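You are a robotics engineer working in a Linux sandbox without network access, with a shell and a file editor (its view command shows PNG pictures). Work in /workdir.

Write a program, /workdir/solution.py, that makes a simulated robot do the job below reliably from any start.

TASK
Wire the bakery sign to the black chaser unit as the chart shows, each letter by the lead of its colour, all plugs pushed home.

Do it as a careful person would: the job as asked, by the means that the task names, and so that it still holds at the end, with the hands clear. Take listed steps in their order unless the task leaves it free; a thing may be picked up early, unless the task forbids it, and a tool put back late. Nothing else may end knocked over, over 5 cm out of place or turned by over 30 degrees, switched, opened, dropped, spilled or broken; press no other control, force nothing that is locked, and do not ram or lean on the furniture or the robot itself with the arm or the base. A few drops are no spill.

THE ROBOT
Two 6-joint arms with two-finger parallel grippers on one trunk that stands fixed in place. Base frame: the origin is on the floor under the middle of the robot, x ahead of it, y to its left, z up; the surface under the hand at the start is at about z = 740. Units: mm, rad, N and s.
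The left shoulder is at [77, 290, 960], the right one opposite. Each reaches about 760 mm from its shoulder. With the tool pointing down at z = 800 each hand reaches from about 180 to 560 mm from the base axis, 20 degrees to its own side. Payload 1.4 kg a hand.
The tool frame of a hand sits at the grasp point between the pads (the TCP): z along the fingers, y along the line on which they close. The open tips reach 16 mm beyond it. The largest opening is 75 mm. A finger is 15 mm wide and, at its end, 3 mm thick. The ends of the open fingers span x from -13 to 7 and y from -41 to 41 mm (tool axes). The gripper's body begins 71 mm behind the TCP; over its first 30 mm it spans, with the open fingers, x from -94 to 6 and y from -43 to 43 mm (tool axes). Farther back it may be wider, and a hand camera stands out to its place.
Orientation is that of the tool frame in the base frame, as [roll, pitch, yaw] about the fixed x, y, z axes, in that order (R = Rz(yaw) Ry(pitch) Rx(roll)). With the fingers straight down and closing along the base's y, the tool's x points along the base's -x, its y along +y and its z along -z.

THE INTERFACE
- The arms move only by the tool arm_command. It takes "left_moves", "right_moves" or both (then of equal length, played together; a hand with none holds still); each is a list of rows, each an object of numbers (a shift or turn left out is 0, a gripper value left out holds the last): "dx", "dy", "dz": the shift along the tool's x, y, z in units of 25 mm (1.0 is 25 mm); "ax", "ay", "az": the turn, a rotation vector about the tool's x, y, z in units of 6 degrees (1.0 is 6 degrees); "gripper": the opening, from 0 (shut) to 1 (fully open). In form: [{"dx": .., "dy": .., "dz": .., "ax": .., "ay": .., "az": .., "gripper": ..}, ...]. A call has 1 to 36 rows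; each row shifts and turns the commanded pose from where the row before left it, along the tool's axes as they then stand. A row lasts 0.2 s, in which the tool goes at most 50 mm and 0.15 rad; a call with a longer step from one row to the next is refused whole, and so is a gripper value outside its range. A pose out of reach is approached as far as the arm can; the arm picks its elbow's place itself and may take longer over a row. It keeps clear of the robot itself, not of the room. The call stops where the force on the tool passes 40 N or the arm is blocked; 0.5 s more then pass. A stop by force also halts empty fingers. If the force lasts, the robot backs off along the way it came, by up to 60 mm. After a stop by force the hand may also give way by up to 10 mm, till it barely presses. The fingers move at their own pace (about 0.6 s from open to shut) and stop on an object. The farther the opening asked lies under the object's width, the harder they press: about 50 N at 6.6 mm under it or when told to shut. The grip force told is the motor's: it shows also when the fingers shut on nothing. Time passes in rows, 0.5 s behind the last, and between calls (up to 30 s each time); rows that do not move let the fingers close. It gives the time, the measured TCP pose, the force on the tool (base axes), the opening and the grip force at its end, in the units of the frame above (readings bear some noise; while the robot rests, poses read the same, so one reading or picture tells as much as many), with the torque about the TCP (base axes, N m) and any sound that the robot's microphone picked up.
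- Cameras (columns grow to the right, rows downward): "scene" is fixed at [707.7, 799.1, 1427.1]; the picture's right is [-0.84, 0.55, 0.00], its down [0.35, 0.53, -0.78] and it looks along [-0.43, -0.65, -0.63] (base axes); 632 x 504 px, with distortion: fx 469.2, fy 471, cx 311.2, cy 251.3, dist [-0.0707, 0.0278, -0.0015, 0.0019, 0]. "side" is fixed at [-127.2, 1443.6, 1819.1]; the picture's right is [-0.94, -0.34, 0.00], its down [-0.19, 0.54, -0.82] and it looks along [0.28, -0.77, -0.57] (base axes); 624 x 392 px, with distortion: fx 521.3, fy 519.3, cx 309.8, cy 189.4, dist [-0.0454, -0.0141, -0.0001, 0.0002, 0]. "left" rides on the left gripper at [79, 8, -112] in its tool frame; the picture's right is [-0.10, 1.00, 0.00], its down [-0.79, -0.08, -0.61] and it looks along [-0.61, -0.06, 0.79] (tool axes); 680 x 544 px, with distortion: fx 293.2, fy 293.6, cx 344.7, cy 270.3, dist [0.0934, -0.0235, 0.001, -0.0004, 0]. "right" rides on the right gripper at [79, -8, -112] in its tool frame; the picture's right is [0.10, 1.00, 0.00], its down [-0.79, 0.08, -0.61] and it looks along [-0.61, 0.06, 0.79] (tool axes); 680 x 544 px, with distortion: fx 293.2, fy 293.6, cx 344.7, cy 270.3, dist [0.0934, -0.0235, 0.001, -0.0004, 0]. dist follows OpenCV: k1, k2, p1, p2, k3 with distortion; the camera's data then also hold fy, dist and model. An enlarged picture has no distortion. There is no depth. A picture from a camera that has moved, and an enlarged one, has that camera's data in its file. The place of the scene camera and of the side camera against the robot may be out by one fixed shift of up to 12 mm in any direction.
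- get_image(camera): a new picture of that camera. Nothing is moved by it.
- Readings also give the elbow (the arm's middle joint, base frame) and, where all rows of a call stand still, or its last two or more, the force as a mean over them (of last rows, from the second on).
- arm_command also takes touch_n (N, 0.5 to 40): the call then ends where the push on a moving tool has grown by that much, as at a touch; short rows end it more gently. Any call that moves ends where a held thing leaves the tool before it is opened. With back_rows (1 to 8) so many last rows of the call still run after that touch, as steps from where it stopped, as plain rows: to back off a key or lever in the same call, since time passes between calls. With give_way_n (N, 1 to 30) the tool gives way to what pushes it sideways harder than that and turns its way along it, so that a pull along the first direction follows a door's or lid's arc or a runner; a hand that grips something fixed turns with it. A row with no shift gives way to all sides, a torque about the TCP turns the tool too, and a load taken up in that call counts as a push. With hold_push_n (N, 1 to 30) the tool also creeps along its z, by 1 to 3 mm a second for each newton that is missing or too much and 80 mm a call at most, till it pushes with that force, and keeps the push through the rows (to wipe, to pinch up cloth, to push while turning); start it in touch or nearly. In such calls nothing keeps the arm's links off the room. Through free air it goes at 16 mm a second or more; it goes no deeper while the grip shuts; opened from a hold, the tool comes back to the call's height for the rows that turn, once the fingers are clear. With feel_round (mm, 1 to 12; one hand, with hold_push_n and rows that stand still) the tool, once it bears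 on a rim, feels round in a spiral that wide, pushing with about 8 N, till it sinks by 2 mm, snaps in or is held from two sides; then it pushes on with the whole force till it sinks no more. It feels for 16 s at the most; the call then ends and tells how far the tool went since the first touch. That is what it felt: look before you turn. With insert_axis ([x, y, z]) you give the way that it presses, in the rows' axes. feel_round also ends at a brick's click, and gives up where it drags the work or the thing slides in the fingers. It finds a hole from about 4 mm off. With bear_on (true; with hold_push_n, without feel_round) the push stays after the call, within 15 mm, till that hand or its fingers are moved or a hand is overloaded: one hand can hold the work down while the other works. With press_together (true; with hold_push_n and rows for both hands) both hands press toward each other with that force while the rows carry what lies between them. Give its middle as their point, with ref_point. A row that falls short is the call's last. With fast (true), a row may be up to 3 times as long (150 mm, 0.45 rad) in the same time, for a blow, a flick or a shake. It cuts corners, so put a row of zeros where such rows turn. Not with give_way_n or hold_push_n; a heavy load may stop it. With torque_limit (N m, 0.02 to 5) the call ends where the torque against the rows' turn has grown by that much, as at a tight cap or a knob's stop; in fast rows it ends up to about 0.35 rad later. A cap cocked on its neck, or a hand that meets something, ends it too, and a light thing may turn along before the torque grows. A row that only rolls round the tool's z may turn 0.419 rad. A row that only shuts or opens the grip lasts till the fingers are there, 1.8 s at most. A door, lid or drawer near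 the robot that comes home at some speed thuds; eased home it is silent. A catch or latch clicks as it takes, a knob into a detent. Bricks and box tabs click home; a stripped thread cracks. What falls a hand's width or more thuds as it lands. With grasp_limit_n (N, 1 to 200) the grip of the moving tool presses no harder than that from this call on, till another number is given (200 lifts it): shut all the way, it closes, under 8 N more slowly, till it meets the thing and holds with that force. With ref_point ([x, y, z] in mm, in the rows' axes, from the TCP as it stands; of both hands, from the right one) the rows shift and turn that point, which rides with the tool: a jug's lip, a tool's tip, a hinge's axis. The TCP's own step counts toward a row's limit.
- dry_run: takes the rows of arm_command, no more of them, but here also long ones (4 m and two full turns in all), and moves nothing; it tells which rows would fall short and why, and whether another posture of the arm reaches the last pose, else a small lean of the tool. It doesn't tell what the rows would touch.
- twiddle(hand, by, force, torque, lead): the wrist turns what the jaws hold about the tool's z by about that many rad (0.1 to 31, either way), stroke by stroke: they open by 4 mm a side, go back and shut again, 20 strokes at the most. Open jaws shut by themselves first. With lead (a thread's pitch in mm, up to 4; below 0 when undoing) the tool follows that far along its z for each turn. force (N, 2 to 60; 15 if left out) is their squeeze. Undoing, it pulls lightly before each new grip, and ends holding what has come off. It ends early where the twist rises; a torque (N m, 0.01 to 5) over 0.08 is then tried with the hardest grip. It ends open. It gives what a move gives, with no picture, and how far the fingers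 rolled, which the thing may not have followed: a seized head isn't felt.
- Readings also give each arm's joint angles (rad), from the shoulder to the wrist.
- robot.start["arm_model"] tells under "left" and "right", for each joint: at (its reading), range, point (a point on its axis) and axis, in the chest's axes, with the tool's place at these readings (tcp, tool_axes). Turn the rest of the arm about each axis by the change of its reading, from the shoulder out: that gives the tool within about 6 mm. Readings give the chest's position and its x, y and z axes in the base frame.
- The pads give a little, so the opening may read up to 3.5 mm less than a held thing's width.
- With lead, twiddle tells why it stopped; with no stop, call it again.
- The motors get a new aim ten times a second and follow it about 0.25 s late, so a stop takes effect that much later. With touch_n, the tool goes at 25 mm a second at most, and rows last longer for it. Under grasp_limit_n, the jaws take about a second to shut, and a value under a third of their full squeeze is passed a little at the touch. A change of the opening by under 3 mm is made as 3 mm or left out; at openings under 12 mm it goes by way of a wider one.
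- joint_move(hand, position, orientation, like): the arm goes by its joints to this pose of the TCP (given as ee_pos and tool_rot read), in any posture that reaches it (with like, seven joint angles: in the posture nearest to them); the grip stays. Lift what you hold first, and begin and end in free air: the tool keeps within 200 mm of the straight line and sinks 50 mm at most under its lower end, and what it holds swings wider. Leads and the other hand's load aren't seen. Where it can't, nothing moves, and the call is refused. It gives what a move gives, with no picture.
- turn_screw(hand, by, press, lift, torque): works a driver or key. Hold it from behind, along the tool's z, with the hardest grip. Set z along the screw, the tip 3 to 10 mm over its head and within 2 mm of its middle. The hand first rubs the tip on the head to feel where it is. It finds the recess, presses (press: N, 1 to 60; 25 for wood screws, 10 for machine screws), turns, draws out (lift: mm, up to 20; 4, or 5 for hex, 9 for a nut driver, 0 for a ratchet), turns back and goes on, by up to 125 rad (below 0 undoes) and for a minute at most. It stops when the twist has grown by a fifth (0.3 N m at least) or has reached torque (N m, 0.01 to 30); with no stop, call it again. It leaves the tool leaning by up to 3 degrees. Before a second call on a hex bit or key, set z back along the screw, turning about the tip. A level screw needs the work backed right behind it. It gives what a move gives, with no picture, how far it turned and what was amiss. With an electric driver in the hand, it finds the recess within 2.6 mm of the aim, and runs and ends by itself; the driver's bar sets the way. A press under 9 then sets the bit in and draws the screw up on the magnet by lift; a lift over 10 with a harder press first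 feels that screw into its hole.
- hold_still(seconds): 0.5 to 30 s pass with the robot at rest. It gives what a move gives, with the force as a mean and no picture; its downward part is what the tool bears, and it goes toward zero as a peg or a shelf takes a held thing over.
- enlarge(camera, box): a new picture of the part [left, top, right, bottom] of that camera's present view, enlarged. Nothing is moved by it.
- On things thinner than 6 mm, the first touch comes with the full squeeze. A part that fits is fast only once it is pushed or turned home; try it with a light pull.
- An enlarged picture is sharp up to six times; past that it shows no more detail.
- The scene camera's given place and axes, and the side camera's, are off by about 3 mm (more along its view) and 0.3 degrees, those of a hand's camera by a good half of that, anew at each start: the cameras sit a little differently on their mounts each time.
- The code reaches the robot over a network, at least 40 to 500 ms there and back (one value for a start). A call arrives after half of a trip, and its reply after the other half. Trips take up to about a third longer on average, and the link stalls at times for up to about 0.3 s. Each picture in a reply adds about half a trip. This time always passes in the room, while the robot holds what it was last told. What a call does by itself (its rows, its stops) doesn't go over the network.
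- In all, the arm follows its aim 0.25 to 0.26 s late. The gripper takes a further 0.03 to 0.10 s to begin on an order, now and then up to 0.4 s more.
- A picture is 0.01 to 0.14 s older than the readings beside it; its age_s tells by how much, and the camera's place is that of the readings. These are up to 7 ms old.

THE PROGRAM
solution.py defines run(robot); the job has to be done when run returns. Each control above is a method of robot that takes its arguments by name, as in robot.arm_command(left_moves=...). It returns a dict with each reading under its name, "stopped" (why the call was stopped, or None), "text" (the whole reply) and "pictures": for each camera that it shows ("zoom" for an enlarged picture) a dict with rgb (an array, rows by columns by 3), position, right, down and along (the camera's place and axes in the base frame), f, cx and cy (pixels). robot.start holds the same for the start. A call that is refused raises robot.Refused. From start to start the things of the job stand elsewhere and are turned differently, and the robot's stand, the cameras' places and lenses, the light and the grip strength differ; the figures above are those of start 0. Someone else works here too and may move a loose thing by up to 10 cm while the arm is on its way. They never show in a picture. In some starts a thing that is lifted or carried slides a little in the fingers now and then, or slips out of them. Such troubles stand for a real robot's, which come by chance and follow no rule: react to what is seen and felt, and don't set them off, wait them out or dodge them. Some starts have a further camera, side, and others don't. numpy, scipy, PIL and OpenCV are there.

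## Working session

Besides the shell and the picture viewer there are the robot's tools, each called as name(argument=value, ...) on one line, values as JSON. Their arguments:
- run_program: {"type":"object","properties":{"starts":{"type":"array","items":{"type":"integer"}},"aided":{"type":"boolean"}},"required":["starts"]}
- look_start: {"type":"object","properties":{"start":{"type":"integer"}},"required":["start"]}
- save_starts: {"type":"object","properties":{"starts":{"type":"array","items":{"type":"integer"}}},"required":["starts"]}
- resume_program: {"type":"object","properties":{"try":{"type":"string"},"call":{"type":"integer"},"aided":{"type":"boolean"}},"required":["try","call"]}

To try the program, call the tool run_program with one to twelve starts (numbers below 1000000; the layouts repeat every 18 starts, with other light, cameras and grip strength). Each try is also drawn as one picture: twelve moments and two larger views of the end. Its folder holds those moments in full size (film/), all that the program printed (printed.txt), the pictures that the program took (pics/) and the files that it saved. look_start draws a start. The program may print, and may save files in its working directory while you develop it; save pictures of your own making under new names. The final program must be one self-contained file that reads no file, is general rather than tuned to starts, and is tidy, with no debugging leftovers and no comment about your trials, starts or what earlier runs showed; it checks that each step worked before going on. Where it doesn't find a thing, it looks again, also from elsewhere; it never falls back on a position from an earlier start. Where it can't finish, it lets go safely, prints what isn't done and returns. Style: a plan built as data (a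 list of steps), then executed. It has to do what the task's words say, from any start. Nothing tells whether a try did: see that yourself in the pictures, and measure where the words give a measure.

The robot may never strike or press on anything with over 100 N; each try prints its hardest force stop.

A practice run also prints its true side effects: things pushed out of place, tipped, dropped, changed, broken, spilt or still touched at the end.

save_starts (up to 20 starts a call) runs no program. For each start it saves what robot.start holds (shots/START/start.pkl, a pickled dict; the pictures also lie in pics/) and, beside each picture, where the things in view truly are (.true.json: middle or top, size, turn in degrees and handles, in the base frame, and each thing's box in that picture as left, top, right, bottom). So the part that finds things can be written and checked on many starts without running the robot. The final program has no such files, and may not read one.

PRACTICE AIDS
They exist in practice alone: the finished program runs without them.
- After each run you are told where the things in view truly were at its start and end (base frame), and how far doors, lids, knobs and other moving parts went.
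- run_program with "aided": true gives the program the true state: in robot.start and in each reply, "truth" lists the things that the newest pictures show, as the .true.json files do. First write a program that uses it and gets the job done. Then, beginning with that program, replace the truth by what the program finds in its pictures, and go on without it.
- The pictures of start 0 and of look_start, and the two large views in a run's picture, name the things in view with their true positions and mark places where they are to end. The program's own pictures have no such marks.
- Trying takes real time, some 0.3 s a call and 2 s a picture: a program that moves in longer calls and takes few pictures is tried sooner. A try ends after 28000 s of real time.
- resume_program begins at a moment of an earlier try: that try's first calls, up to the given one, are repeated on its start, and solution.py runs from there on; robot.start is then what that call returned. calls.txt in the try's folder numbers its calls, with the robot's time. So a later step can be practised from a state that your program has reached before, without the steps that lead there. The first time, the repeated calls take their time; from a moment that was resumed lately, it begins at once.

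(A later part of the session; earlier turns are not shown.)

resume_program(try="004_start0", call=38, aided=true)

```text
start 0: the program ran to its end; ended at 88 s after 40 calls; force stops 0; side effects: none; picture: runs/005_start0/film.png
truly, at the start (base frame, mm): green jumper lead middle [465.0, -312.0, 743.0]; green barrel plug middle [313.0, -290.0, 746.0], turned -98.0 degrees; green barrel plug middle [616.0, -333.0, 746.0], turned -98.0 degrees; red jumper lead middle [444.0, 435.0, 743.0]; red barrel plug middle [296.0, 472.0, 746.0], turned -104.0 degrees; red barrel plug middle [593.0, 399.0, 746.0], turned -104.0 degrees; yellow jumper lead middle [346.0, -350.0, 743.0]; yellow barrel plug middle [193.0, -341.0, 746.0], turned -93.0 degrees; yellow barrel plug middle [499.0, -359.0, 746.0], turned -93.0 degrees; blue jumper lead middle [483.0, 293.0, 743.0]; blue barrel plug middle [330.0, 286.0, 746.0], turned -87.0 degrees; blue barrel plug middle [636.0, 302.0, 746.0], turned -87.0 degrees; white jumper lead middle [355.0, 350.0, 743.0]; white barrel plug middle [202.0, 345.0, 746.0], turned -88.0 degrees; white barrel plug middle [508.0, 356.0, 746.0], turned -88.0 degrees; orange jumper lead middle [431.0, -240.0, 743.0]
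truly, at the end (base frame, mm): green jumper lead middle [465.0, -312.0, 743.0]; green barrel plug middle [313.0, -290.0, 746.0], turned -98.0 degrees; green barrel plug middle [616.0, -333.0, 746.0], turned -98.0 degrees; red jumper lead middle [444.0, 435.0, 743.0]; red barrel plug middle [296.0, 472.0, 746.0], turned -104.0 degrees; red barrel plug middle [593.0, 399.0, 746.0], turned -104.0 degrees; yellow jumper lead middle [346.0, -350.0, 743.0]; blue jumper lead middle [483.0, 293.0, 743.0]; blue barrel plug middle [330.0, 286.0, 746.0], turned -87.0 degrees; blue barrel plug middle [636.0, 302.0, 746.0], turned -87.0 degrees; white jumper lead middle [355.0, 350.0, 743.0]; white barrel plug middle [202.0, 345.0, 746.0], turned -88.0 degrees; white barrel plug middle [508.0, 356.0, 746.0], turned -88.0 degrees; orange jumper lead middle [431.0, -240.0, 743.0]; orange barrel plug middle [280.0, -213.0, 746.0], turned -100.0 degrees; orange barrel plug middle [582.0, -266.0, 746.0], turned -100.0 degrees
```

```bash
cd /workdir && cat runs/005_start0/log.txt && ls runs/005_start0 runs/005_start0/pics | head -80 && cat e2.py
```

```text
  45  right [357.5 105.  877.3] [87.7 44.9  6.4] F [-5.7 -5.6 -0.3] w 74.90
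  46    [the left forearm leant on something, up to 10 N]
  47    [the left forearm leant on something, up to 38 N]
  47    [hardest press of base, trunk or arm so far: 38 N]
  48    [stopped: stopped in row 2 (left hand): the arm was blocked (forearm on something outside); the commanded pose is now the measured one]
  48    [the left forearm leant on something, up to 42 N]
  48    [hardest press of base, trunk or arm so far: 42 N]
  48    [stops so far: 1]
  48    [stopped in row 2 (left hand): the arm was blocked (forearm on something outside); the commanded pose is now the measured one]
  49    [the left forearm leant on something, up to 33 N]
  49    [hardest press of base, trunk or arm so far: 42 N]
  49    [stops so far: 1]
  50    [stopped: stopped in row 4 (left hand): the arm was blocked (forearm on something outside); the commanded pose is now the measured one]
  50    [the left forearm leant on something, up to 43 N]
  50    [hardest press of base, trunk or arm so far: 42 N]
  50    [stops so far: 2]
  50    [stopped in row 4 (left hand): the arm was blocked (forearm on something outside); the commanded pose is now the measured one]
  50  left [322.6 286.5 829.3] [  3.4 -29.9   0.8] F [-1.2 -0.8  2.9] w 34.90
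  52    [the left forearm leant on something, up to 39 N]
  52    [hardest press of base, trunk or arm so far: 42 N]
  52    [stops so far: 2]
  53    [stopped: stopped in row 2 (left hand): the arm was blocked (forearm on something outside); the commanded pose is now the measured one]
  53    [the left forearm leant on something, up to 41 N]
  53    [hardest press of base, trunk or arm so far: 42 N]
  53    [stops so far: 3]
  53    [stopped in row 2 (left hand): the arm was blocked (forearm on something outside); the commanded pose is now the measured one]
  54    [stopped: stopped in row 8 (left hand): the arm was blocked (forearm on something outside); the commanded pose is now the measured one]
  54    [the left forearm leant on something, up to 40 N]
  54    [hardest press of base, trunk or arm so far: 42 N]
  54    [stops so far: 4]
  54    [stopped in row 8 (left hand): the arm was blocked (forearm on something outside); the commanded pose is now the measured one]
  55    [the left forearm leant on something, up to 40 N]
  55    [hardest press of base, trunk or arm so far: 42 N]
  55    [stops so far: 4]
  56    [stopped: stopped in row 2 (left hand): the arm was blocked (forearm on something outside); the commanded pose is now the measured one]
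  56    [the left forearm leant on something, up to 42 N]
  56    [hardest press of base, trunk or arm so far: 42 N]
  56    [stops so far: 5]
  56    [stopped in row 2 (left hand): the arm was blocked (forearm on something outside); the commanded pose is now the measured one]
  56 at grasp left [316.7 287.  828.5] [  3.3 -31.5   0.9] F [-2.3  0.   2.5] w 34.90
  59    [hardest press of base, trunk or arm so far: 42 N]
  59    [stops so far: 5]
  59 shut left [319.8 286.6 825.7] [  3.2 -30.4   0.9] F [-3.4  0.6  2.8] w 0.00
  62    [the left forearm leant on something, up to 5 N]
  62    [hardest press of base, trunk or arm so far: 42 N]
  62    [stops so far: 5]
  62 lifted left [321.6 286.8 827.7] [  3.2 -30.1   0.8] F [-3.9  0.1 -2.1] w 0.00
  66    [the left forearm leant on something, up to 6 N]
  66    [hardest press of base, trunk or arm so far: 42 N]
  66    [stops so far: 5]
  66  left [364.3 201.  901.7] [ 0.1 25.2 -0. ] F [ 5.5 -0.4  1.1] w 0.00
  70    [hardest press of base, trunk or arm so far: 42 N]
  70    [stops so far: 5]
  70  right [342.7  74.3 851.9] [90.2 52.6  8.5] F [ 6.3  4.6 -1.3] w 74.90
  71    [hardest press of base, trunk or arm so far: 42 N]
  71    [stops so far: 5]
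  72    [hardest press of base, trunk or arm so far: 42 N]
  72    [stops so far: 5]
  73    [hardest press of base, trunk or arm so far: 42 N]
  73    [stops so far: 5]
  74    [hardest press of base, trunk or arm so far: 42 N]
  74    [stops so far: 5]
  75    [hardest press of base, trunk or arm so far: 42 N]
  75    [stops so far: 5]
  75 before wall left [354.7 156.5 806. ] [ 1.  20.   0.3] F [ 4.  -0.2  0.7] w 0.00
runs/005_start0:
calls.txt
film
film.png
log.txt
pics
printed.txt
rec.pkl
solution.py

runs/005_start0/pics:
049_zoom.json
049_zoom.png
051_zoom.json
051_zoom.png
054_zoom.json
054_zoom.png
063_zoom.json
063_zoom.png
070_zoom.json
070_zoom.png
071_zoom.json
071_zoom.png
073_zoom.json
073_zoom.png
074_zoom.json
074_zoom.png
077_left.json
077_left.png
078_zoom.json
078_zoom.png
079_right.json
079_right.png
081_zoom.json
081_zoom.png
082_right.json
082_right.png
083_scene.json
083_scene.png
091_zoom.json
091_zoom.png
092_zoom.json
092_zoom.png
093_scene.json
093_scene.png
RESUME = ('004_start0', 38)
def main(robot):
    c = Cell(robot)
    for a in c.arms.values(): c.park(a)
    first = c.find_rig()
    for a in [first] + [a for a in c.arms.values() if a is not first]:
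        c.tour(a); c.park(a)
    L, R = c.arms['left'], c.arms['right']
    P = np.array([330, 286, 746.5])
    # plug from above and aslant
    for yaw, tilt, off in ((3, -15, (40, 0, 60)), (-70, 10, (0, 0, 50)), (3, 20, (0, 0, 50))):
        c.go(L, hand_pose(P + off, yaw, tilt)); zoom(c, L, P, 35)
    # watcher
    c.go(R, aim(R, np.array([370, -20, 900.]), P)); st(R)
    G = hand_pose(P, 3, -25) @ frame((0, 0, -9)); G = moved(G, [5, 0, 2])
    c.go(L, moved(G, Z * 40), grip=35); c.settle(L, moved(G, Z * 15)); st(L); zoom(c, L, P, 35)
    c.go(L, G, step=8); c.settle(L, G); st(L, 'at grasp'); zoom(c, L, P, 35); zoom(c, R, P + [30, 0, 20], 80)
    c.grip(L, 0); st(L, 'shut'); zoom(c, L, P, 35); zoom(c, R, P, 30)
    c.go(L, moved(G, Z * 80), step=15); st(L, 'lifted'); c.look(L); zoom(c, L, L.pose[:3, 3], 35); c.look(R)
    c.go(L, hand_pose([350, 200, 900], 0, 20), step=15); st(L); zoom(c, L, L.pose[:3, 3], 35); c.look(R)
    robot.get_image(camera='scene')
    c.go(R, aim(R, np.array([370, -60, 860.]), [330, 150, 790])); st(R)
    W = c.at_rig([38.5 + 45, 110, 30], 0, 20)
    c.go(L, W, step=15); c.settle(L, W); st(L, 'before wall'); zoom(c, R, L.pose[:3, 3], 70);  zoom(c, L, L.pose[:3, 3], 35)
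    robot.get_image(camera='scene')
run = wrap(main)
```

```bash
cd /workdir && cat src/10_base.py src/20_marks.py src/30_arm.py dev.py build.sh replay.py montage.py
```

```text
import cv2
import numpy as np
from scipy.spatial.transform import Rotation

X, Y, Z = np.eye(3)
TABLE = 740.0
SIDE = {"left": 1, "right": -1}

# The rig's frame lies amid the chaser's sockets: x toward the sign, y toward socket 1, z up.
CHASER_TOP = 36.0
SIGN_FACE = 174.4
CHASER_SOCKETS = np.array([[0, 100 - 40 * k, 0] for k in range(6)], float)
SIGN_SOCKETS = np.array([[SIGN_FACE, 205 - 82 * k, -7.2] for k in range(6)], float)
DIGITS = np.array([[-27.57, 100.2, 0], [-27.13, 60.09, 0], [-26.81, 19.44, 0],
                   [-26.88, -20.49, 0], [-26.5, -59.77, 0], [-26.82, -99.43, 0]])
DIGIT_AREAS = np.array([106.5, 126.9, 125.8, 124.5, 138.6, 138.2])
MARKS = np.vstack([DIGITS, CHASER_SOCKETS, SIGN_SOCKETS])


class Trouble(Exception):
    """A step did not come off."""


# ---------------------------------------------------------------- geometry

def unit(v):
    return np.asarray(v, float) / np.linalg.norm(v)


def turn(vector):
    return cv2.Rodrigues(np.asarray(vector, float))[0]


def turn_of(matrix):
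    return Rotation.from_matrix(matrix[:3, :3]).as_rotvec()


def frame(position=(0, 0, 0), axes=np.eye(3)):
    pose = np.eye(4)
    pose[:3, :3], pose[:3, 3] = axes, position
    return pose


def inv(pose):
    return frame(-pose[:3, 3] @ pose[:3, :3], pose[:3, :3].T)


def apply(pose, points):
    return np.asarray(points, float) @ pose[:3, :3].T + pose[:3, 3]


def about(point, spin, shift=(0, 0, 0)):
    """The motion that turns by the vector spin about a point and then shifts."""
    axes = turn(spin)
    return frame(point - axes @ point + shift, axes)


def moved(pose, shift):
    return frame(pose[:3, 3] + shift, pose[:3, :3])


def squared(columns):
    u, _, v = np.linalg.svd(np.array(columns, float).T)
    return u @ v


def hand_pose(position, yaw=0.0, tilt=0.0, roll=0.0):
    """Fingers down, then leant forward by tilt and turned about the vertical by yaw (degrees)."""
    axes = Rotation.from_euler("ZYX", [yaw, -tilt, roll], degrees=True).as_matrix()
    return frame(position, axes @ np.diag([-1.0, 1.0, -1.0]))


def between(a, b, share):
    axes = a[:3, :3] @ turn(share * turn_of(inv(a) @ b))
    return frame(a[:3, 3] + share * (b[:3, 3] - a[:3, 3]), axes)


def apart(a, b):
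    """The distance in mm and the angle in degrees between two poses."""
    return np.linalg.norm(a[:3, 3] - b[:3, 3]), np.degrees(np.linalg.norm(turn_of(inv(a) @ b)))


def heading(vector):
    return np.degrees(np.arctan2(vector[1], vector[0]))


def wrapped(degrees):
    return (degrees + 180) % 360 - 180


def disc(radius):
    return cv2.getStructuringElement(cv2.MORPH_ELLIPSE, (2 * int(radius) + 1,) * 2)


class View:
    """A picture with its camera, whose pose has the axes right, down and along."""

    def __init__(self, picture):
        self.rgb = picture["rgb"]
        self.lens = np.array([[picture["f"], 0, picture["cx"]],
                              [0, picture.get("fy", picture["f"]), picture["cy"]], [0, 0, 1.0]])
        self.dist = np.array(picture.get("dist", np.zeros(5)), float)
        self.told = frame(picture["position"], squared([picture[k] for k in ("right", "down", "along")]))
        self.pose = self.told

    def pixels(self, points, pose=None):
        q = apply(inv(self.pose if pose is None else pose), points)
        depth = np.maximum(q[..., 2], 1e-3)
        x, y = q[..., 0] / depth, q[..., 1] / depth
        r = np.minimum(x * x + y * y, 3.0)
        k1, k2, p1, p2 = self.dist[:4]
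        k = 1 + k1 * r + k2 * r * r
        u = x * k + 2 * p1 * x * y + p2 * (r + 2 * x * x)
        v = y * k + p1 * (r + 2 * y * y) + 2 * p2 * x * y
        return np.stack([u * self.lens[0, 0] + self.lens[0, 2], v * self.lens[1, 1] + self.lens[1, 2]], -1)

    def rays(self, pixels):
        flat = cv2.undistortPoints(np.asarray(pixels, float).reshape(-1, 1, 2), self.lens, self.dist).reshape(-1, 2)
        return np.c_[flat, np.ones(len(flat))] @ self.pose[:3, :3].T

    def shows(self, points, margin=0):
        uv = self.pixels(points)
        return ((uv >= margin) & (uv <= np.array(self.rgb.shape[1::-1]) - 1 - margin)).all(-1)

    def flat(self, middle, across, down, half_width, half_height, step, image=None):
        """The picture drawn on a plane, and the place of each of its pixels."""
        u = np.arange(-half_width, half_width + step / 2, step)
        v = np.arange(-half_height, half_height + step / 2, step)
        places = middle + u[None, :, None] * across + v[:, None, None] * down
        table = np.clip(self.pixels(places), -9, 9999).astype(np.float32)
        drawn = cv2.remap(self.rgb if image is None else image, table, None, cv2.INTER_LINEAR)
        return drawn.astype(np.float32), places


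# ---------------------------------------------------------------- the marks on the chaser and the sign

def blobs(mask, places):
    """The middle, area, width and height of each patch of a mask on a plane."""
    count, _, stats, middles = cv2.connectedComponentsWithStats(mask.astype(np.uint8))
    origin = places[0, 0]
    across, down = places[0, 1] - origin, places[1, 0] - origin
    step = np.linalg.norm(across)
    return [(origin + across * middles[i, 0] + down * middles[i, 1],
             stats[i, 4] * step ** 2, stats[i, 2] * step, stats[i, 3] * step) for i in range(1, count)]


def find_digits(view, rig, reach):
    step = 0.4 if reach < 50 else 0.6
    image, places = view.flat(apply(rig, DIGITS.mean(0)), rig[:3, 1], rig[:3, 0], 115 + reach, 14 + reach, step)
    grey = image.min(2)
    ground = cv2.morphologyEx(grey, cv2.MORPH_OPEN, disc(4.5 / step))
    peak = cv2.dilate(grey, disc(5 / step))
    mask = (grey > (ground + peak) / 2) & (peak - ground > 60) & (ground < 0.65 * peak)
    return [b for b in blobs(mask, places) if 50 < b[1] < 220 and 7 < b[2] < 24 and 12 < b[3] < 30]


def find_ring(view, place, rig, reach):
    step = 0.15
    image, places = view.flat(place, rig[:3, 1], rig[:3, 0], reach + 5, reach + 5, step)
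    k = int(5 / step)
    radius = np.hypot(*np.mgrid[-k:k + 1, -k:k + 1]) * step
    ring = np.exp(-((radius - 3.6) / 0.45) ** 2).astype(np.float32)
    band = ((radius > 2.4) & (radius < 5)).astype(np.float32)
    match = cv2.matchTemplate(image.mean(2), ring, cv2.TM_CCOEFF_NORMED, mask=band)
    match = np.nan_to_num(match, posinf=0, neginf=0)
    i, j = np.unravel_index(match.argmax(), match.shape)
    inside = 0 < i < len(match) - 1 and 0 < j < len(match) - 1
    return places[i + k, j + k] if inside and 0.55 < match[i, j] <= 1 else None


def find_holes(view, rig, reach):
    step = 0.4
    image, places = view.flat(apply(rig, SIGN_SOCKETS.mean(0)), rig[:3, 1], Z, 215 + reach, 10 + reach, step)
    grey = cv2.GaussianBlur(image.mean(2), (0, 0), 1)
    ground = cv2.morphologyEx(grey, cv2.MORPH_CLOSE, disc(6 / step))
    deepest = cv2.erode(grey, disc(4 / step))
    mask = (grey < (ground + deepest) / 2) & (deepest < 0.72 * ground)
    return [b for b in blobs(mask, places)
            if 15 < b[1] < 50 and 4 < b[2] < 11 and 4 < b[3] < 11 and b[1] > 0.55 * b[2] * b[3]]


def pair_up(found, row, reach):
    """Which patches answer to which marks of a row that may lie up to reach off."""
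    best, best_score = [], -1
    places = np.array([b[0] for b in found])
    for place in places:
        for anchor in row:
            shift = place - anchor
            if np.linalg.norm(shift) > reach:
                continue
            gaps = np.linalg.norm(places[None] - (row + shift)[:, None], axis=2)
            allowed = 3 + (0.2 if reach > 50 else 0.1) * np.linalg.norm(row - anchor, axis=1)
            pairs = [(k, found[gaps[k].argmin()]) for k in range(len(row)) if gaps[k].min() < min(allowed[k], 18)]
            score = len(pairs) - 0.9 * np.linalg.norm(shift) / reach
            if score > best_score:
                best, best_score = pairs, score
    return best


def find_marks(view, rig, reach):
    """The marks that a view shows, as {index in MARKS: pixel}."""
    places, fine, seen = apply(rig, MARKS), reach < 10, {}
    for k, blob in pair_up(find_digits(view, rig, reach), places[:6], reach):
        if not fine or abs(blob[1] / DIGIT_AREAS[k] - 1) < 0.15:
            seen[k] = blob[0]
    for k, blob in pair_up(find_holes(view, rig, reach), places[12:], reach):
        seen[12 + k] = blob[0]
    for k in range(6, 12):
        if fine and view.shows(places[k], 10):
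            ring = find_ring(view, places[k], rig, 3)
            if ring is not None:
                seen[k] = ring
    return {k: view.pixels(place) for k, place in seen.items() if view.shows(place, 4)}


def find_rig(view, guess):
    """The rig's rough pose from the chaser's six digits, or None."""
    pairs = pair_up(find_digits(view, guess, 170), apply(guess, DIGITS), 190)
    if len(pairs) < 6:
        return None
    places = np.array([blob[0] for _, blob in pairs])
    along = places[0] - places[-1]
    if np.abs(np.cross(places - places.mean(0), unit(along))).max() > 3:
        return None
    axes = turn(Z * np.radians(heading(along) - 90))
    return frame(places.mean(0) - axes @ DIGITS.mean(0), axes)


def mark_misses(view, pose, rig, marks):
    """How far the marks lie from where a camera pose puts them, and how that changes with a motion of the camera."""
    places = apply(rig, MARKS[list(marks)])
    at = view.pixels(places, pose)
    steps = np.diag([1e-4] * 3 + [1e-2] * 3)
    slopes = [(view.pixels(places, about(pose[:3, 3], s[:3], s[3:]) @ pose) - at).ravel() / s.max() for s in steps]
    return (np.array(list(marks.values())) - at).ravel(), np.array(slopes).T


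def fit_camera(view, start, rig, marks, spread):
    """The camera pose near start that fits the marks, and the marks that agree with it."""
    if not marks:
        return start, marks
    motion, pose = np.zeros(6), start
    for scale in (30, 10, 3, 1, 0.5, 0.5, 0.5):
        miss, slopes = mark_misses(view, pose, rig, marks)
        far = np.repeat(np.linalg.norm(miss.reshape(-1, 2), axis=1), 2)
        weight = 1 / (1 + (far / scale) ** 2) / 0.25 ** 2
        normal = slopes.T @ (slopes * weight[:, None]) + np.diag(spread ** -2.0)
        motion += np.linalg.solve(normal, slopes.T @ (weight * miss) - motion / spread ** 2)
        pose = about(start[:3, 3], motion[:3], motion[3:]) @ start
    return pose, {k: uv for (k, uv), miss in zip(marks.items(), far[::2]) if miss < 1.2}


# ---------------------------------------------------------------- an arm, and how its true pose differs from its readings

OFFSET_SPREAD = np.radians([1.3, 0.5, 0.6, 2.0, 2.0, 2.0])
SAG = np.array([0, 0.0008, 0, 0.009, 0.008, 0])
SAG_SPREAD = np.array([0, 0.0005, 0.001, 0.003, 0.005, 0])
PLAY = np.array([0.002] * 3 + [0.5] * 3)
UNKNOWNS = 48


class Arm:
    """One arm's readings and chain. Its errors are six numbers a joint, the joints' sag and the camera's seat."""

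    def __init__(self, name, start):
        model = start["arm_model"][name]
        self.name, self.side = name, SIDE[name]
        self.used = [i for i, axis in enumerate(model["axis"]) if np.any(axis)]
        chest = frame(start["chest position"], squared(start["chest axes"]))
        self.rest = np.array(model["at"])[self.used]
        self.limits = np.array(model["range"])[self.used]
        self.points = apply(chest, np.array(model["point"])[self.used])
        self.axes = np.array([chest[:3, :3] @ unit(model["axis"][i]) for i in self.used])
        self.tool = chest @ frame(model["tcp"], squared(model["tool_axes"]))
        self.base = self.points[0]
        self.errors = np.zeros(UNKNOWNS)
        self.read(start)
        self.eye = inv(self.told) @ View(start["pictures"][name]).told

    def read(self, reply):
        axes = Rotation.from_euler("xyz", reply[self.name + "_tool_rot"]).as_matrix()
        self.told = frame(reply[self.name + "_ee_pos"], axes)
        self.joints = np.array(reply[self.name + "_joint angles"])[self.used]
        self.width = reply[self.name + "_grip_width"]
        self.force = np.array(reply[self.name + "_ft_force"])

    def chain(self, joints):
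        """The tool's pose, and each joint's point and axes (the first is the one it turns about)."""
        motion, points, bases = np.eye(4), [], []
        for point, axis, angle in zip(self.points, self.axes, joints - self.rest):
            other = unit(np.cross(axis, X if abs(axis[2]) > 0.7 else Z))
            points.append(apply(motion, point))
            bases.append(np.array([axis, other, np.cross(axis, other)]) @ motion[:3, :3].T)
            motion = motion @ about(point, axis * angle)
        return motion @ self.tool, np.array(points), np.array(bases)

    def solve(self, target, joints=None, margin=0.0):
        """Joint angles that reach a pose, or None."""
        joints = self.joints if joints is None else joints
        low, high = self.limits[:, 0] + margin, self.limits[:, 1] - margin
        last = np.inf
        for count in range(40):
            tool, points, bases = self.chain(joints)
            miss = np.r_[(target[:3, 3] - tool[:3, 3]) / 200, turn_of(target @ inv(tool))]
            size = np.linalg.norm(miss)
            if size < 2e-3 and count:
                return joints
            if count > 8 and size > 0.98 * last:
                break
            slopes = np.vstack([np.cross(bases[:, 0], tool[:3, 3] - points).T / 200, bases[:, 0].T])
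            step = slopes.T @ np.linalg.solve(slopes @ slopes.T + 1e-3 * np.eye(6), miss)
            joints, last = np.clip(joints + step * min(1, 0.5 / (np.abs(step).max() + 1e-9)), low, high), size
        return None

    def error_motions(self, joints):
        """For each joint its point, its usual sag, and what one unit of each unknown does there."""
        tool, points, bases = self.chain(joints)
        masses = [(1, 1.47, points[1:3].mean(0)), (2, 0.98, points[2:4].mean(0)), (3, 0.47, points[3:5].mean(0)),
                  (4, 0.4, points[5]), (5, 0.8, apply(tool, [-38, 0, -95]))]
        parts = []
        for j, (point, base) in enumerate(zip(points, bases)):
            lever = sum(mass * (place - point) for link, mass, place in masses if link >= j)
            torque = 9.81e-3 * np.cross(lever, -Z) @ base[0]
            built = 1.0 if j < 5 else 0.0
            effect = np.zeros((6, UNKNOWNS))
            effect[:3, 6 * j:6 * j + 3] = base.T * [OFFSET_SPREAD[j], 0.003 * built, 0.003 * built]
            effect[3:, 6 * j + 3:6 * j + 6] = base.T * 0.8 * built
            effect[:3, 36 + j] = base[0] * torque * SAG_SPREAD[j]
            parts.append((point, np.r_[base[0] * torque * SAG[j], 0, 0, 0], effect))
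        return parts

    def error(self, parts):
        """The motion that takes the tool from where it is read to where it is."""
        total = np.eye(4)
        for point, usual, effect in parts:
            motion = usual + effect @ self.errors
            total = total @ about(point, motion[:3], motion[3:])
        return total

    @property
    def seat(self):
        return frame(self.errors[45:] * 1.5, turn(self.errors[42:45] * 0.003))

    @property
    def pose(self):
        return self.error(self.error_motions(self.joints)) @ self.told

    def camera(self, view):
        """The pose of this hand's camera at a view, and how it changes with each unknown."""
        pose = self.error(view.parts) @ view.told @ self.seat
        slopes = np.zeros((6, UNKNOWNS))
        for point, _, effect in view.parts:
            slopes[:3] += effect[:3]
            slopes[3:] += effect[3:] + np.cross(effect[:3].T, pose[:3, 3] - point).T
        slopes[:3, 42:45] = pose[:3, :3] * 0.003
        slopes[3:, 45:] = pose[:3, :3] * 1.5
        return pose, slopes

    def reading_for(self, target, joints=None):
        """What the arm has to read for its tool to be at a pose."""
        there = self.solve(target, joints)
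        return inv(self.error(self.error_motions(self.joints if there is None else there))) @ target


def rows_through(poses, step, swing, grip=None):
    """The rows that lead straight from each pose to the next, at most step mm and swing rad at a time."""
    rows = []
    for a, b in zip(poses, poses[1:]):
        distance, angle = apart(a, b)
        count = max(1, int(np.ceil(max(distance / step, np.radians(angle) / swing))))
        for i in range(count):
            change = inv(between(a, b, i / count)) @ between(a, b, (i + 1) / count)
            values = np.r_[change[:3, 3] / 25, np.degrees(turn_of(change)) / 6]
            rows.append(dict(zip(("dx", "dy", "dz", "ax", "ay", "az"), map(float, values))))
    if grip is not None:
        rows[0]["gripper"] = float(np.clip(grip / 75, 0, 1))
    return rows


class Cell:
    """The robot at its bench: it moves, looks, and keeps the rig's pose and the arms' errors up to date."""

    def __init__(self, robot):
        self.robot = robot
        self.arms = {name: Arm(name, robot.start) for name in SIDE}
        self.rig = None
        self.sightings = []
        self.doubt = np.eye(4 + 2 * UNKNOWNS) * 1.0

    def command(self, arm, rows, **options):
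        for i in range(0, len(rows), 36):
            reply = self.robot.arm_command(**{arm.name + "_moves": rows[i:i + 36]}, **options)
            for each in self.arms.values():
                each.read(reply)
            if reply["stopped"]:
                break
        return reply

    def go(self, arm, *targets, step=30, swing=0.12, grip=None, **options):
        """Moves the tool through poses in one call."""
        poses = [arm.told] + [arm.reading_for(target) for target in targets]
        return self.command(arm, rows_through(poses, step, swing, grip), **options)

    def settle(self, arm, target, within=1.0, degrees=1.0, tries=4, point=(0, 0, 0)):
        """Nudges the tool until a point that rides with it is where the target has it."""
        for _ in range(tries):
            now = arm.pose
            if np.linalg.norm(apply(now, point) - apply(target, point)) < within and apart(now, target)[1] < degrees:
                return True
            self.go(arm, target, step=10)
        return np.linalg.norm(apply(arm.pose, point) - apply(target, point)) < 2 * within

    def grip(self, arm, width, **options):
        self.command(arm, [{"gripper": float(np.clip(width / 75, 0, 1))}, {}], **options)

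    def look(self, arm, box=None):
        """A picture by a hand's camera, enlarged to a box if one is given, with the camera's true pose."""
        if box is None:
            view = View(self.robot.get_image(camera=arm.name)["pictures"][arm.name])
        else:
            view = View(self.robot.enlarge(camera=arm.name, box=[int(v) for v in box])["pictures"]["zoom"])
        view.arm, view.parts = arm, arm.error_motions(arm.joints)
        view.pose = arm.camera(view)[0]
        return view

    def sight(self, view, rough=False):
        """Fits a view to the marks that it shows and learns from them. Gives their number."""
        start = view.arm.camera(view)[0]
        view.pose = start
        if rough:
            view.pose, _ = fit_camera(view, start, self.rig, find_marks(view, self.rig, 19), PLAY * 18)
        marks = find_marks(view, self.rig, 6)
        view.pose, marks = fit_camera(view, start, self.rig, marks, PLAY * (18 if rough else 3))
        view.marks = marks
        if len(marks) >= 4:
            self.sightings.append(view)
            self.calibrate()
            view.pose, _ = fit_camera(view, view.arm.camera(view)[0], self.rig, marks, PLAY * 1.5)
        return len(marks)

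    def calibrate(self):
        """Least squares for the rig's pose and both arms' errors over all sightings."""
        first = {name: 4 + UNKNOWNS * i for i, name in enumerate(self.arms)}
        for _ in range(2):
            normal = np.diag(np.r_[1e-4, 1e-4, 4.0, 1.0, np.ones(2 * UNKNOWNS)])
            pull = -np.r_[0, 0, 4.0 * (self.rig[2, 3] - TABLE - CHASER_TOP), 0,
                          np.concatenate([arm.errors for arm in self.arms.values()])]
            for view in self.sightings:
                pose, by_errors = view.arm.camera(view)
                miss, slopes = mark_misses(view, pose, self.rig, view.marks)
                motion = np.zeros((6, len(pull)))
                motion[3:, :3] = -np.eye(3)
                motion[:, 3] = -np.r_[Z, np.cross(Z, pose[:3, 3] - self.rig[:3, 3])]
                motion[:, first[view.arm.name]:first[view.arm.name] + UNKNOWNS] = by_errors
                weight = np.linalg.inv(0.25 ** 2 * np.eye(len(miss)) + (slopes * PLAY ** 2) @ slopes.T)
                if view is not self.sightings[-1]:
                    weight /= max(1.0, miss @ weight @ miss / (len(miss) + 12))
                normal += motion.T @ (slopes.T @ weight @ slopes) @ motion
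                pull += motion.T @ (slopes.T @ weight @ miss)
            self.doubt = np.linalg.inv(normal)
            change = self.doubt @ pull
            self.rig = about(self.rig[:3, 3], Z * change[3], change[:3]) @ self.rig
            for name, arm in self.arms.items():
                arm.errors = arm.errors + change[first[name]:first[name] + UNKNOWNS]

    def at_rig(self, position, yaw=0.0, tilt=0.0, roll=0.0):
        return self.rig @ hand_pose(position, yaw, tilt, roll)

    def park(self, arm):
        home = hand_pose([270, 360 * arm.side, 980])
        above = moved(arm.pose, Z * max(0.0, 930 - arm.pose[2, 3]))
        self.go(arm, above, home, step=40, grip=75)

    def find_rig(self):
        guess = frame([340, 0, TABLE + CHASER_TOP])
        for name, place in (("left", (290, 20, 985)), ("right", (290, -20, 985)),
                            ("left", (370, 110, 970)), ("right", (370, -110, 970))):
            arm = self.arms[name]
            self.go(arm, hand_pose(place), step=40)
            view = self.look(arm)
            self.rig = find_rig(view, guess)
            if self.rig is not None and self.sight(view, rough=True) >= 8:
                return arm
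            self.sightings = []
            self.park(arm)
        raise Trouble("the chaser is not to be seen")

    def tour(self, arm):
        """Shows the rig to a hand's camera from many postures."""
        s = arm.side
        stops = [((-10, 40, 170), 0, 12, 0), ((0, -30, 100), 0, 25, 0), ((20, 0, 90), -45, 35, 0),
                 ((20, 60, 130), 35, 10, 0), ((0, 150, 150), 0, 10, -22), ((10, 170, 110), -50, 35, 0),
                 ((40, 250, 130), -75, 25, 0), ((0, 300, 190), -35, 10, 0)]
        for count, ((x, y, z), yaw, tilt, roll) in enumerate(stops):
            self.go(arm, self.at_rig([x, s * y, z], s * yaw, tilt, s * roll), step=40)
            self.sight(self.look(arm), rough=count < 5)


# ---- development only
import pickle, time as _time, traceback as _tb
np.set_printoptions(precision=1, suppress=True, linewidth=200)
_LOG = []
RESUME = None
def log(*a):
    _LOG.append('%4d ' % len(REC.calls) + ' '.join(('%.2f' % x if isinstance(x, float) else str(x)) for x in a))
def _pack(r):
    r = dict(r)
    if r.get('pictures'): r['pictures'] = {c: dict(p, rgb=None, png=cv2.imencode('.png', p['rgb'])[1]) for c, p in r['pictures'].items()}
    return r
def _unpack(r):
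    r = dict(r)
    if r.get('pictures'): r['pictures'] = {c: dict(p, rgb=cv2.imdecode(p['png'], 1)) for c, p in r['pictures'].items()}
    return r
class Recorder:
    def __init__(s, robot):
        s._r = robot; s.start = robot.start; s.Refused = robot.Refused; s.calls = []; s.old = []; s.time = 0
        if RESUME:
            d = pickle.load(open('/workdir/runs/%s/rec.pkl' % RESUME[0], 'rb')); s.start = d['start']; s.old = d['calls'][:RESUME[1]]
        s.truth = s.start.get('truth')
    def __getattr__(s, name):
        def call(**k):
            if len(s.calls) < len(s.old):
                n, k, r = s.old[len(s.calls)]
                assert n == name, 'replay diverged at %d: %s, not %s' % (len(s.calls) + 1, name, n)
                s.calls.append((n, k, r)); r = _unpack(r)
            else:
                r = getattr(s._r, name)(**k)
                s.calls.append((name, k, _pack(r)))
            if r.get('truth') and r.get('pictures'): s.truth = r['truth']
            if 'time' in r: s.time = r['time']
            if r.get('stopped'): log('   [stopped: %s]' % r['stopped'])
            for line in r.get('text', '').split('\n'):
                if 'time' in r and line.split(':')[0] not in ('time', 'chest position', 'chest axes', 'stopped') and not line.startswith(('left_', 'right_')) and 'joints allow' not in line: log('   [%s]' % line[:300])
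            return r
        return call
    def save(s):
        pickle.dump(dict(start=s.start, calls=s.calls), open('rec.pkl', 'wb'))
        open('log.txt', 'w').write('\n'.join(_LOG) + '\n')
def wrap(fn):
    def run(robot):
        rec = Recorder(robot); globals()['REC'] = rec
        try: fn(rec)
        except Exception:
            log(_tb.format_exc()); print(_tb.format_exc()[-600:])
        finally: rec.save()
    return run
def true_plugs(colour):
    return sorted([t for t in REC.truth if t['name'] == colour + ' barrel plug'], key=lambda t: t['centre'][0])
def box_round(view, point, mm):
    uv = view.pixels(point); half = max(57, mm * view.lens[0, 0] / np.linalg.norm(point - view.pose[:3, 3]))
    return [uv[0] - half, uv[1] - half * .8, uv[0] + half, uv[1] + half * .8]
def zoom(c, arm, point, mm):
    v = View(REC.start['pictures'][arm.name]); v.pose = arm.pose @ arm.eye @ arm.seat
    b = np.clip(box_round(v, np.array(point, float), mm), 0, [679, 543, 679, 543])
    return c.look(arm, b)
def aim(arm, eye, at, up=Z):
    """tool pose whose camera is at eye and looks at a point (12 degrees above the fingertips in the picture)"""
    z = unit(np.array(at, float) - eye); x = unit(np.cross(up, z)); y = np.cross(z, x)
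    return frame(eye, np.array([x, y, z]).T) @ frame((0, 0, 0), turn(X * -0.35)) @ inv(arm.eye)
def st(arm, tag=''):
    p = arm.pose; e = Rotation.from_matrix(p[:3, :3] @ np.diag([-1., 1, -1])).as_euler('ZYX', degrees=True)
    log(tag, arm.name, p[:3, 3], e * [1, -1, 1], 'F', arm.force, 'w', arm.width)
#!/bin/bash
# build.sh [experiment.py]
cd /workdir
cat src/*.py > core.py
if [ -n "$1" ]; then cat core.py dev.py "$1" > solution.py; else cp core.py solution.py; fi
python3 -m py_compile solution.py
import pickle, cv2, numpy as np, importlib.util, sys
class End(BaseException): pass
class Fake:
    class Refused(Exception): pass
    def __init__(s, folder, stop=None):
        d=pickle.load(open(folder+'/rec.pkl','rb')); s.start=d['start']; s.calls=d['calls']; s.i=0; s.stop=stop
    def __getattr__(s,name):
        def call(**k):
            if s.i>=len(s.calls) or (s.stop and s.i>=s.stop): raise End()
            n,kk,r=s.calls[s.i]; s.i+=1
            if n!=name: print('replay diverged at',s.i,n,name); raise End()
            return unpack(r)
        return call
def unpack(r):
    r=dict(r)
    if r.get('pictures'): r['pictures']={c:dict(p,rgb=cv2.imdecode(p['png'],1)) for c,p in r['pictures'].items()}
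    return r
def load(path):
    sp=importlib.util.spec_from_file_location('sol',path); m=importlib.util.module_from_spec(sp); sp.loader.exec_module(m); return m
def views(folder, m, errors=None):
    """All pictures of a run as Views with the arms' state, numbered by call."""
    f=Fake(folder); arms={n:m.Arm(n,f.start) for n in m.SIDE}; out={}
    if errors:
        for n in arms: arms[n].errors=errors[n]
    for i,(n,k,r) in enumerate(f.calls):
        if 'left_ee_pos' in r:
            for a in arms.values(): a.read(r)
        if r.get('pictures') and k.get('camera') in arms:
            r=unpack(r); v=m.View(list(r['pictures'].values())[0]); a=arms[k['camera']]
            v.arm,v.parts=a,a.error_motions(a.joints); v.pose=a.camera(v)[0]; v.truth=r.get('truth'); v.tools={n:b.pose for n,b in arms.items()}; v.width=a.width; v.zoom=n=='enlarge'
            out[i+1]=v
    return out
def save(name,im): cv2.imwrite(name,np.clip(im,0,255).astype(np.uint8)[...,::-1] if im.ndim==3 else np.clip(im,0,255).astype(np.uint8))
import sys, cv2, numpy as np
def montage(files, out, cols=3, w=None, labels=None):
    ims=[cv2.imread(f) if isinstance(f,str) else f for f in files]
    ims=[i if i is not None else np.zeros((100,100,3),np.uint8) for i in ims]
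    if w: ims=[cv2.resize(i,(w,int(i.shape[0]*w/i.shape[1])),interpolation=cv2.INTER_AREA if w<i.shape[1] else cv2.INTER_CUBIC) for i in ims]
    H=max(i.shape[0] for i in ims); W=max(i.shape[1] for i in ims)
    rows=(len(ims)+cols-1)//cols
    M=np.zeros((rows*H,cols*W,3),np.uint8)
    for k,i in enumerate(ims):
        r,c=divmod(k,cols); M[r*H:r*H+i.shape[0],c*W:c*W+i.shape[1]]=i
        lab=labels[k] if labels else (files[k][-40:] if isinstance(files[k],str) else str(k))
        cv2.putText(M,lab,(c*W+4,r*H+14),0,0.45,(0,255,255),1)
    cv2.imwrite(out,M)
if __name__=='__main__':
    montage(sys.argv[4:],sys.argv[1],int(sys.argv[2]),int(sys.argv[3]) or None)
```

View /workdir/runs/005_start0/film.png

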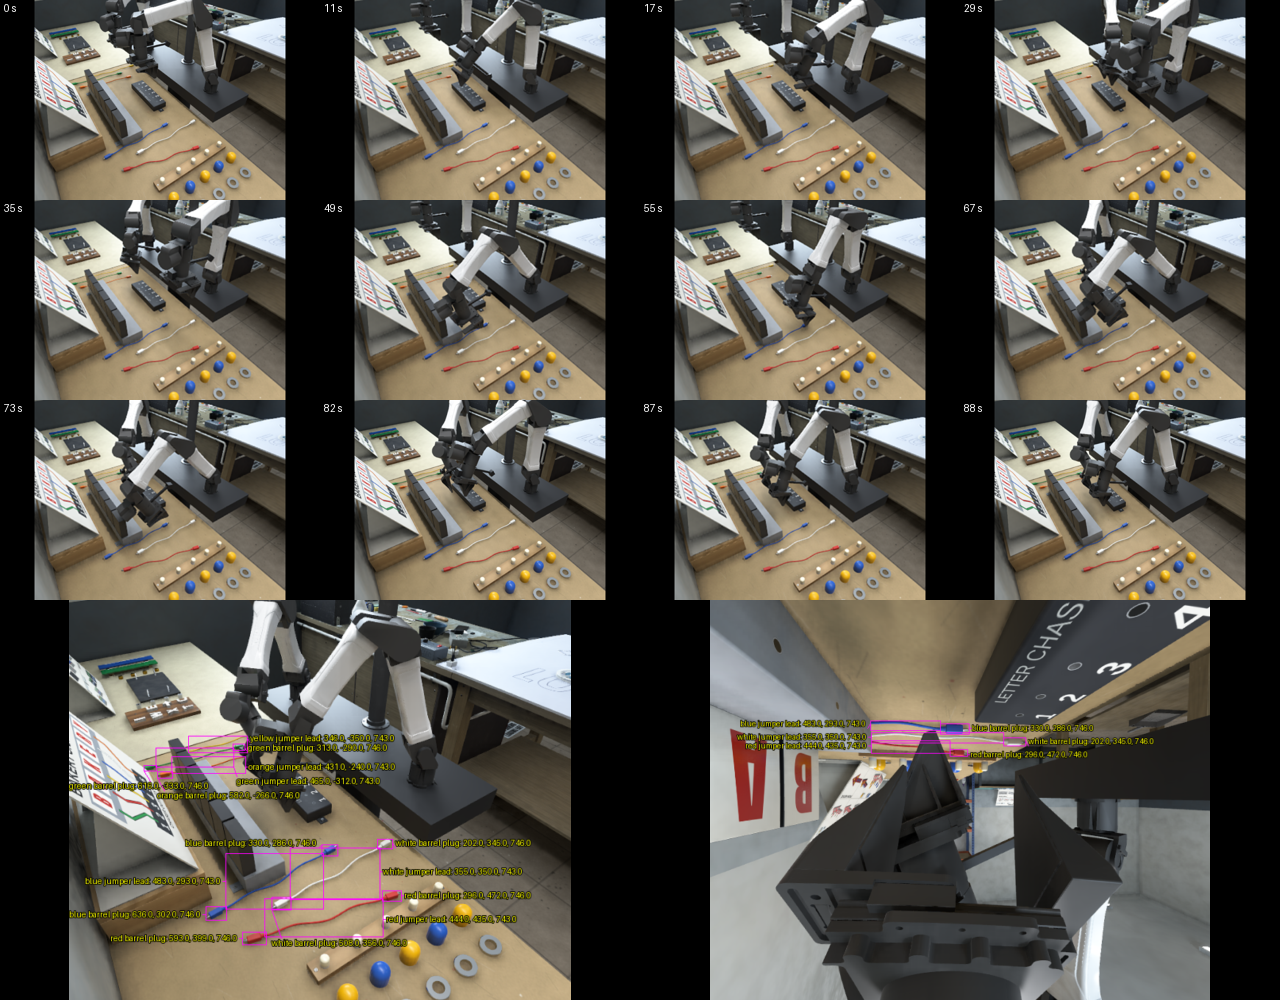

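```bash
cd /workdir && P=runs/005_start0/pics && python3 montage.py v/m.png 3 560 $P/049_zoom.png $P/051_zoom.png $P/054_zoom.png $P/063_zoom.png $P/070_zoom.png $P/071_zoom.png && cat runs/005_start0/calls.txt | tail -60 | cut -c1-160
```

```text
19 23.1 s arm_command
20 23.1 s get_image
21 25.2 s arm_command
22 27.9 s arm_command
23 27.9 s get_image
24 29.3 s arm_command
25 29.3 s get_image
26 31.4 s arm_command
27 31.5 s get_image
28 34.6 s arm_command
29 34.7 s get_image
30 36.8 s arm_command
31 36.9 s get_image
32 39.2 s arm_command
33 39.2 s get_image
34 40.9 s arm_command
35 41.0 s get_image
36 43.0 s arm_command
37 43.1 s get_image
38 45.2 s arm_command
39 49.4 s arm_command
40 49.4 s enlarge
41 52.5 s arm_command
42 52.5 s enlarge
43 55.4 s arm_command
44 55.4 s enlarge
45 59.5 s arm_command
46 61.4 s arm_command
47 63.0 s arm_command
48 63.9 s arm_command
49 65.8 s arm_command
50 67.2 s arm_command
51 67.2 s enlarge
52 69.9 s arm_command
53 70.7 s arm_command
54 73.2 s arm_command
55 75.4 s arm_command
56 76.2 s arm_command
57 76.2 s enlarge
58 76.3 s enlarge
59 77.5 s arm_command
60 77.6 s enlarge
61 77.7 s enlarge
62 78.7 s arm_command
63 78.8 s get_image
64 78.9 s enlarge
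65 79.0 s get_image
66 81.4 s arm_command
67 81.5 s enlarge
68 81.6 s get_image
69 81.7 s get_image
70 82.7 s arm_command
71 84.9 s arm_command
72 85.7 s arm_command
73 86.4 s arm_command
74 87.2 s arm_command
75 88.0 s arm_command
76 88.0 s enlarge
77 88.2 s enlarge
78 88.3 s get_image
```

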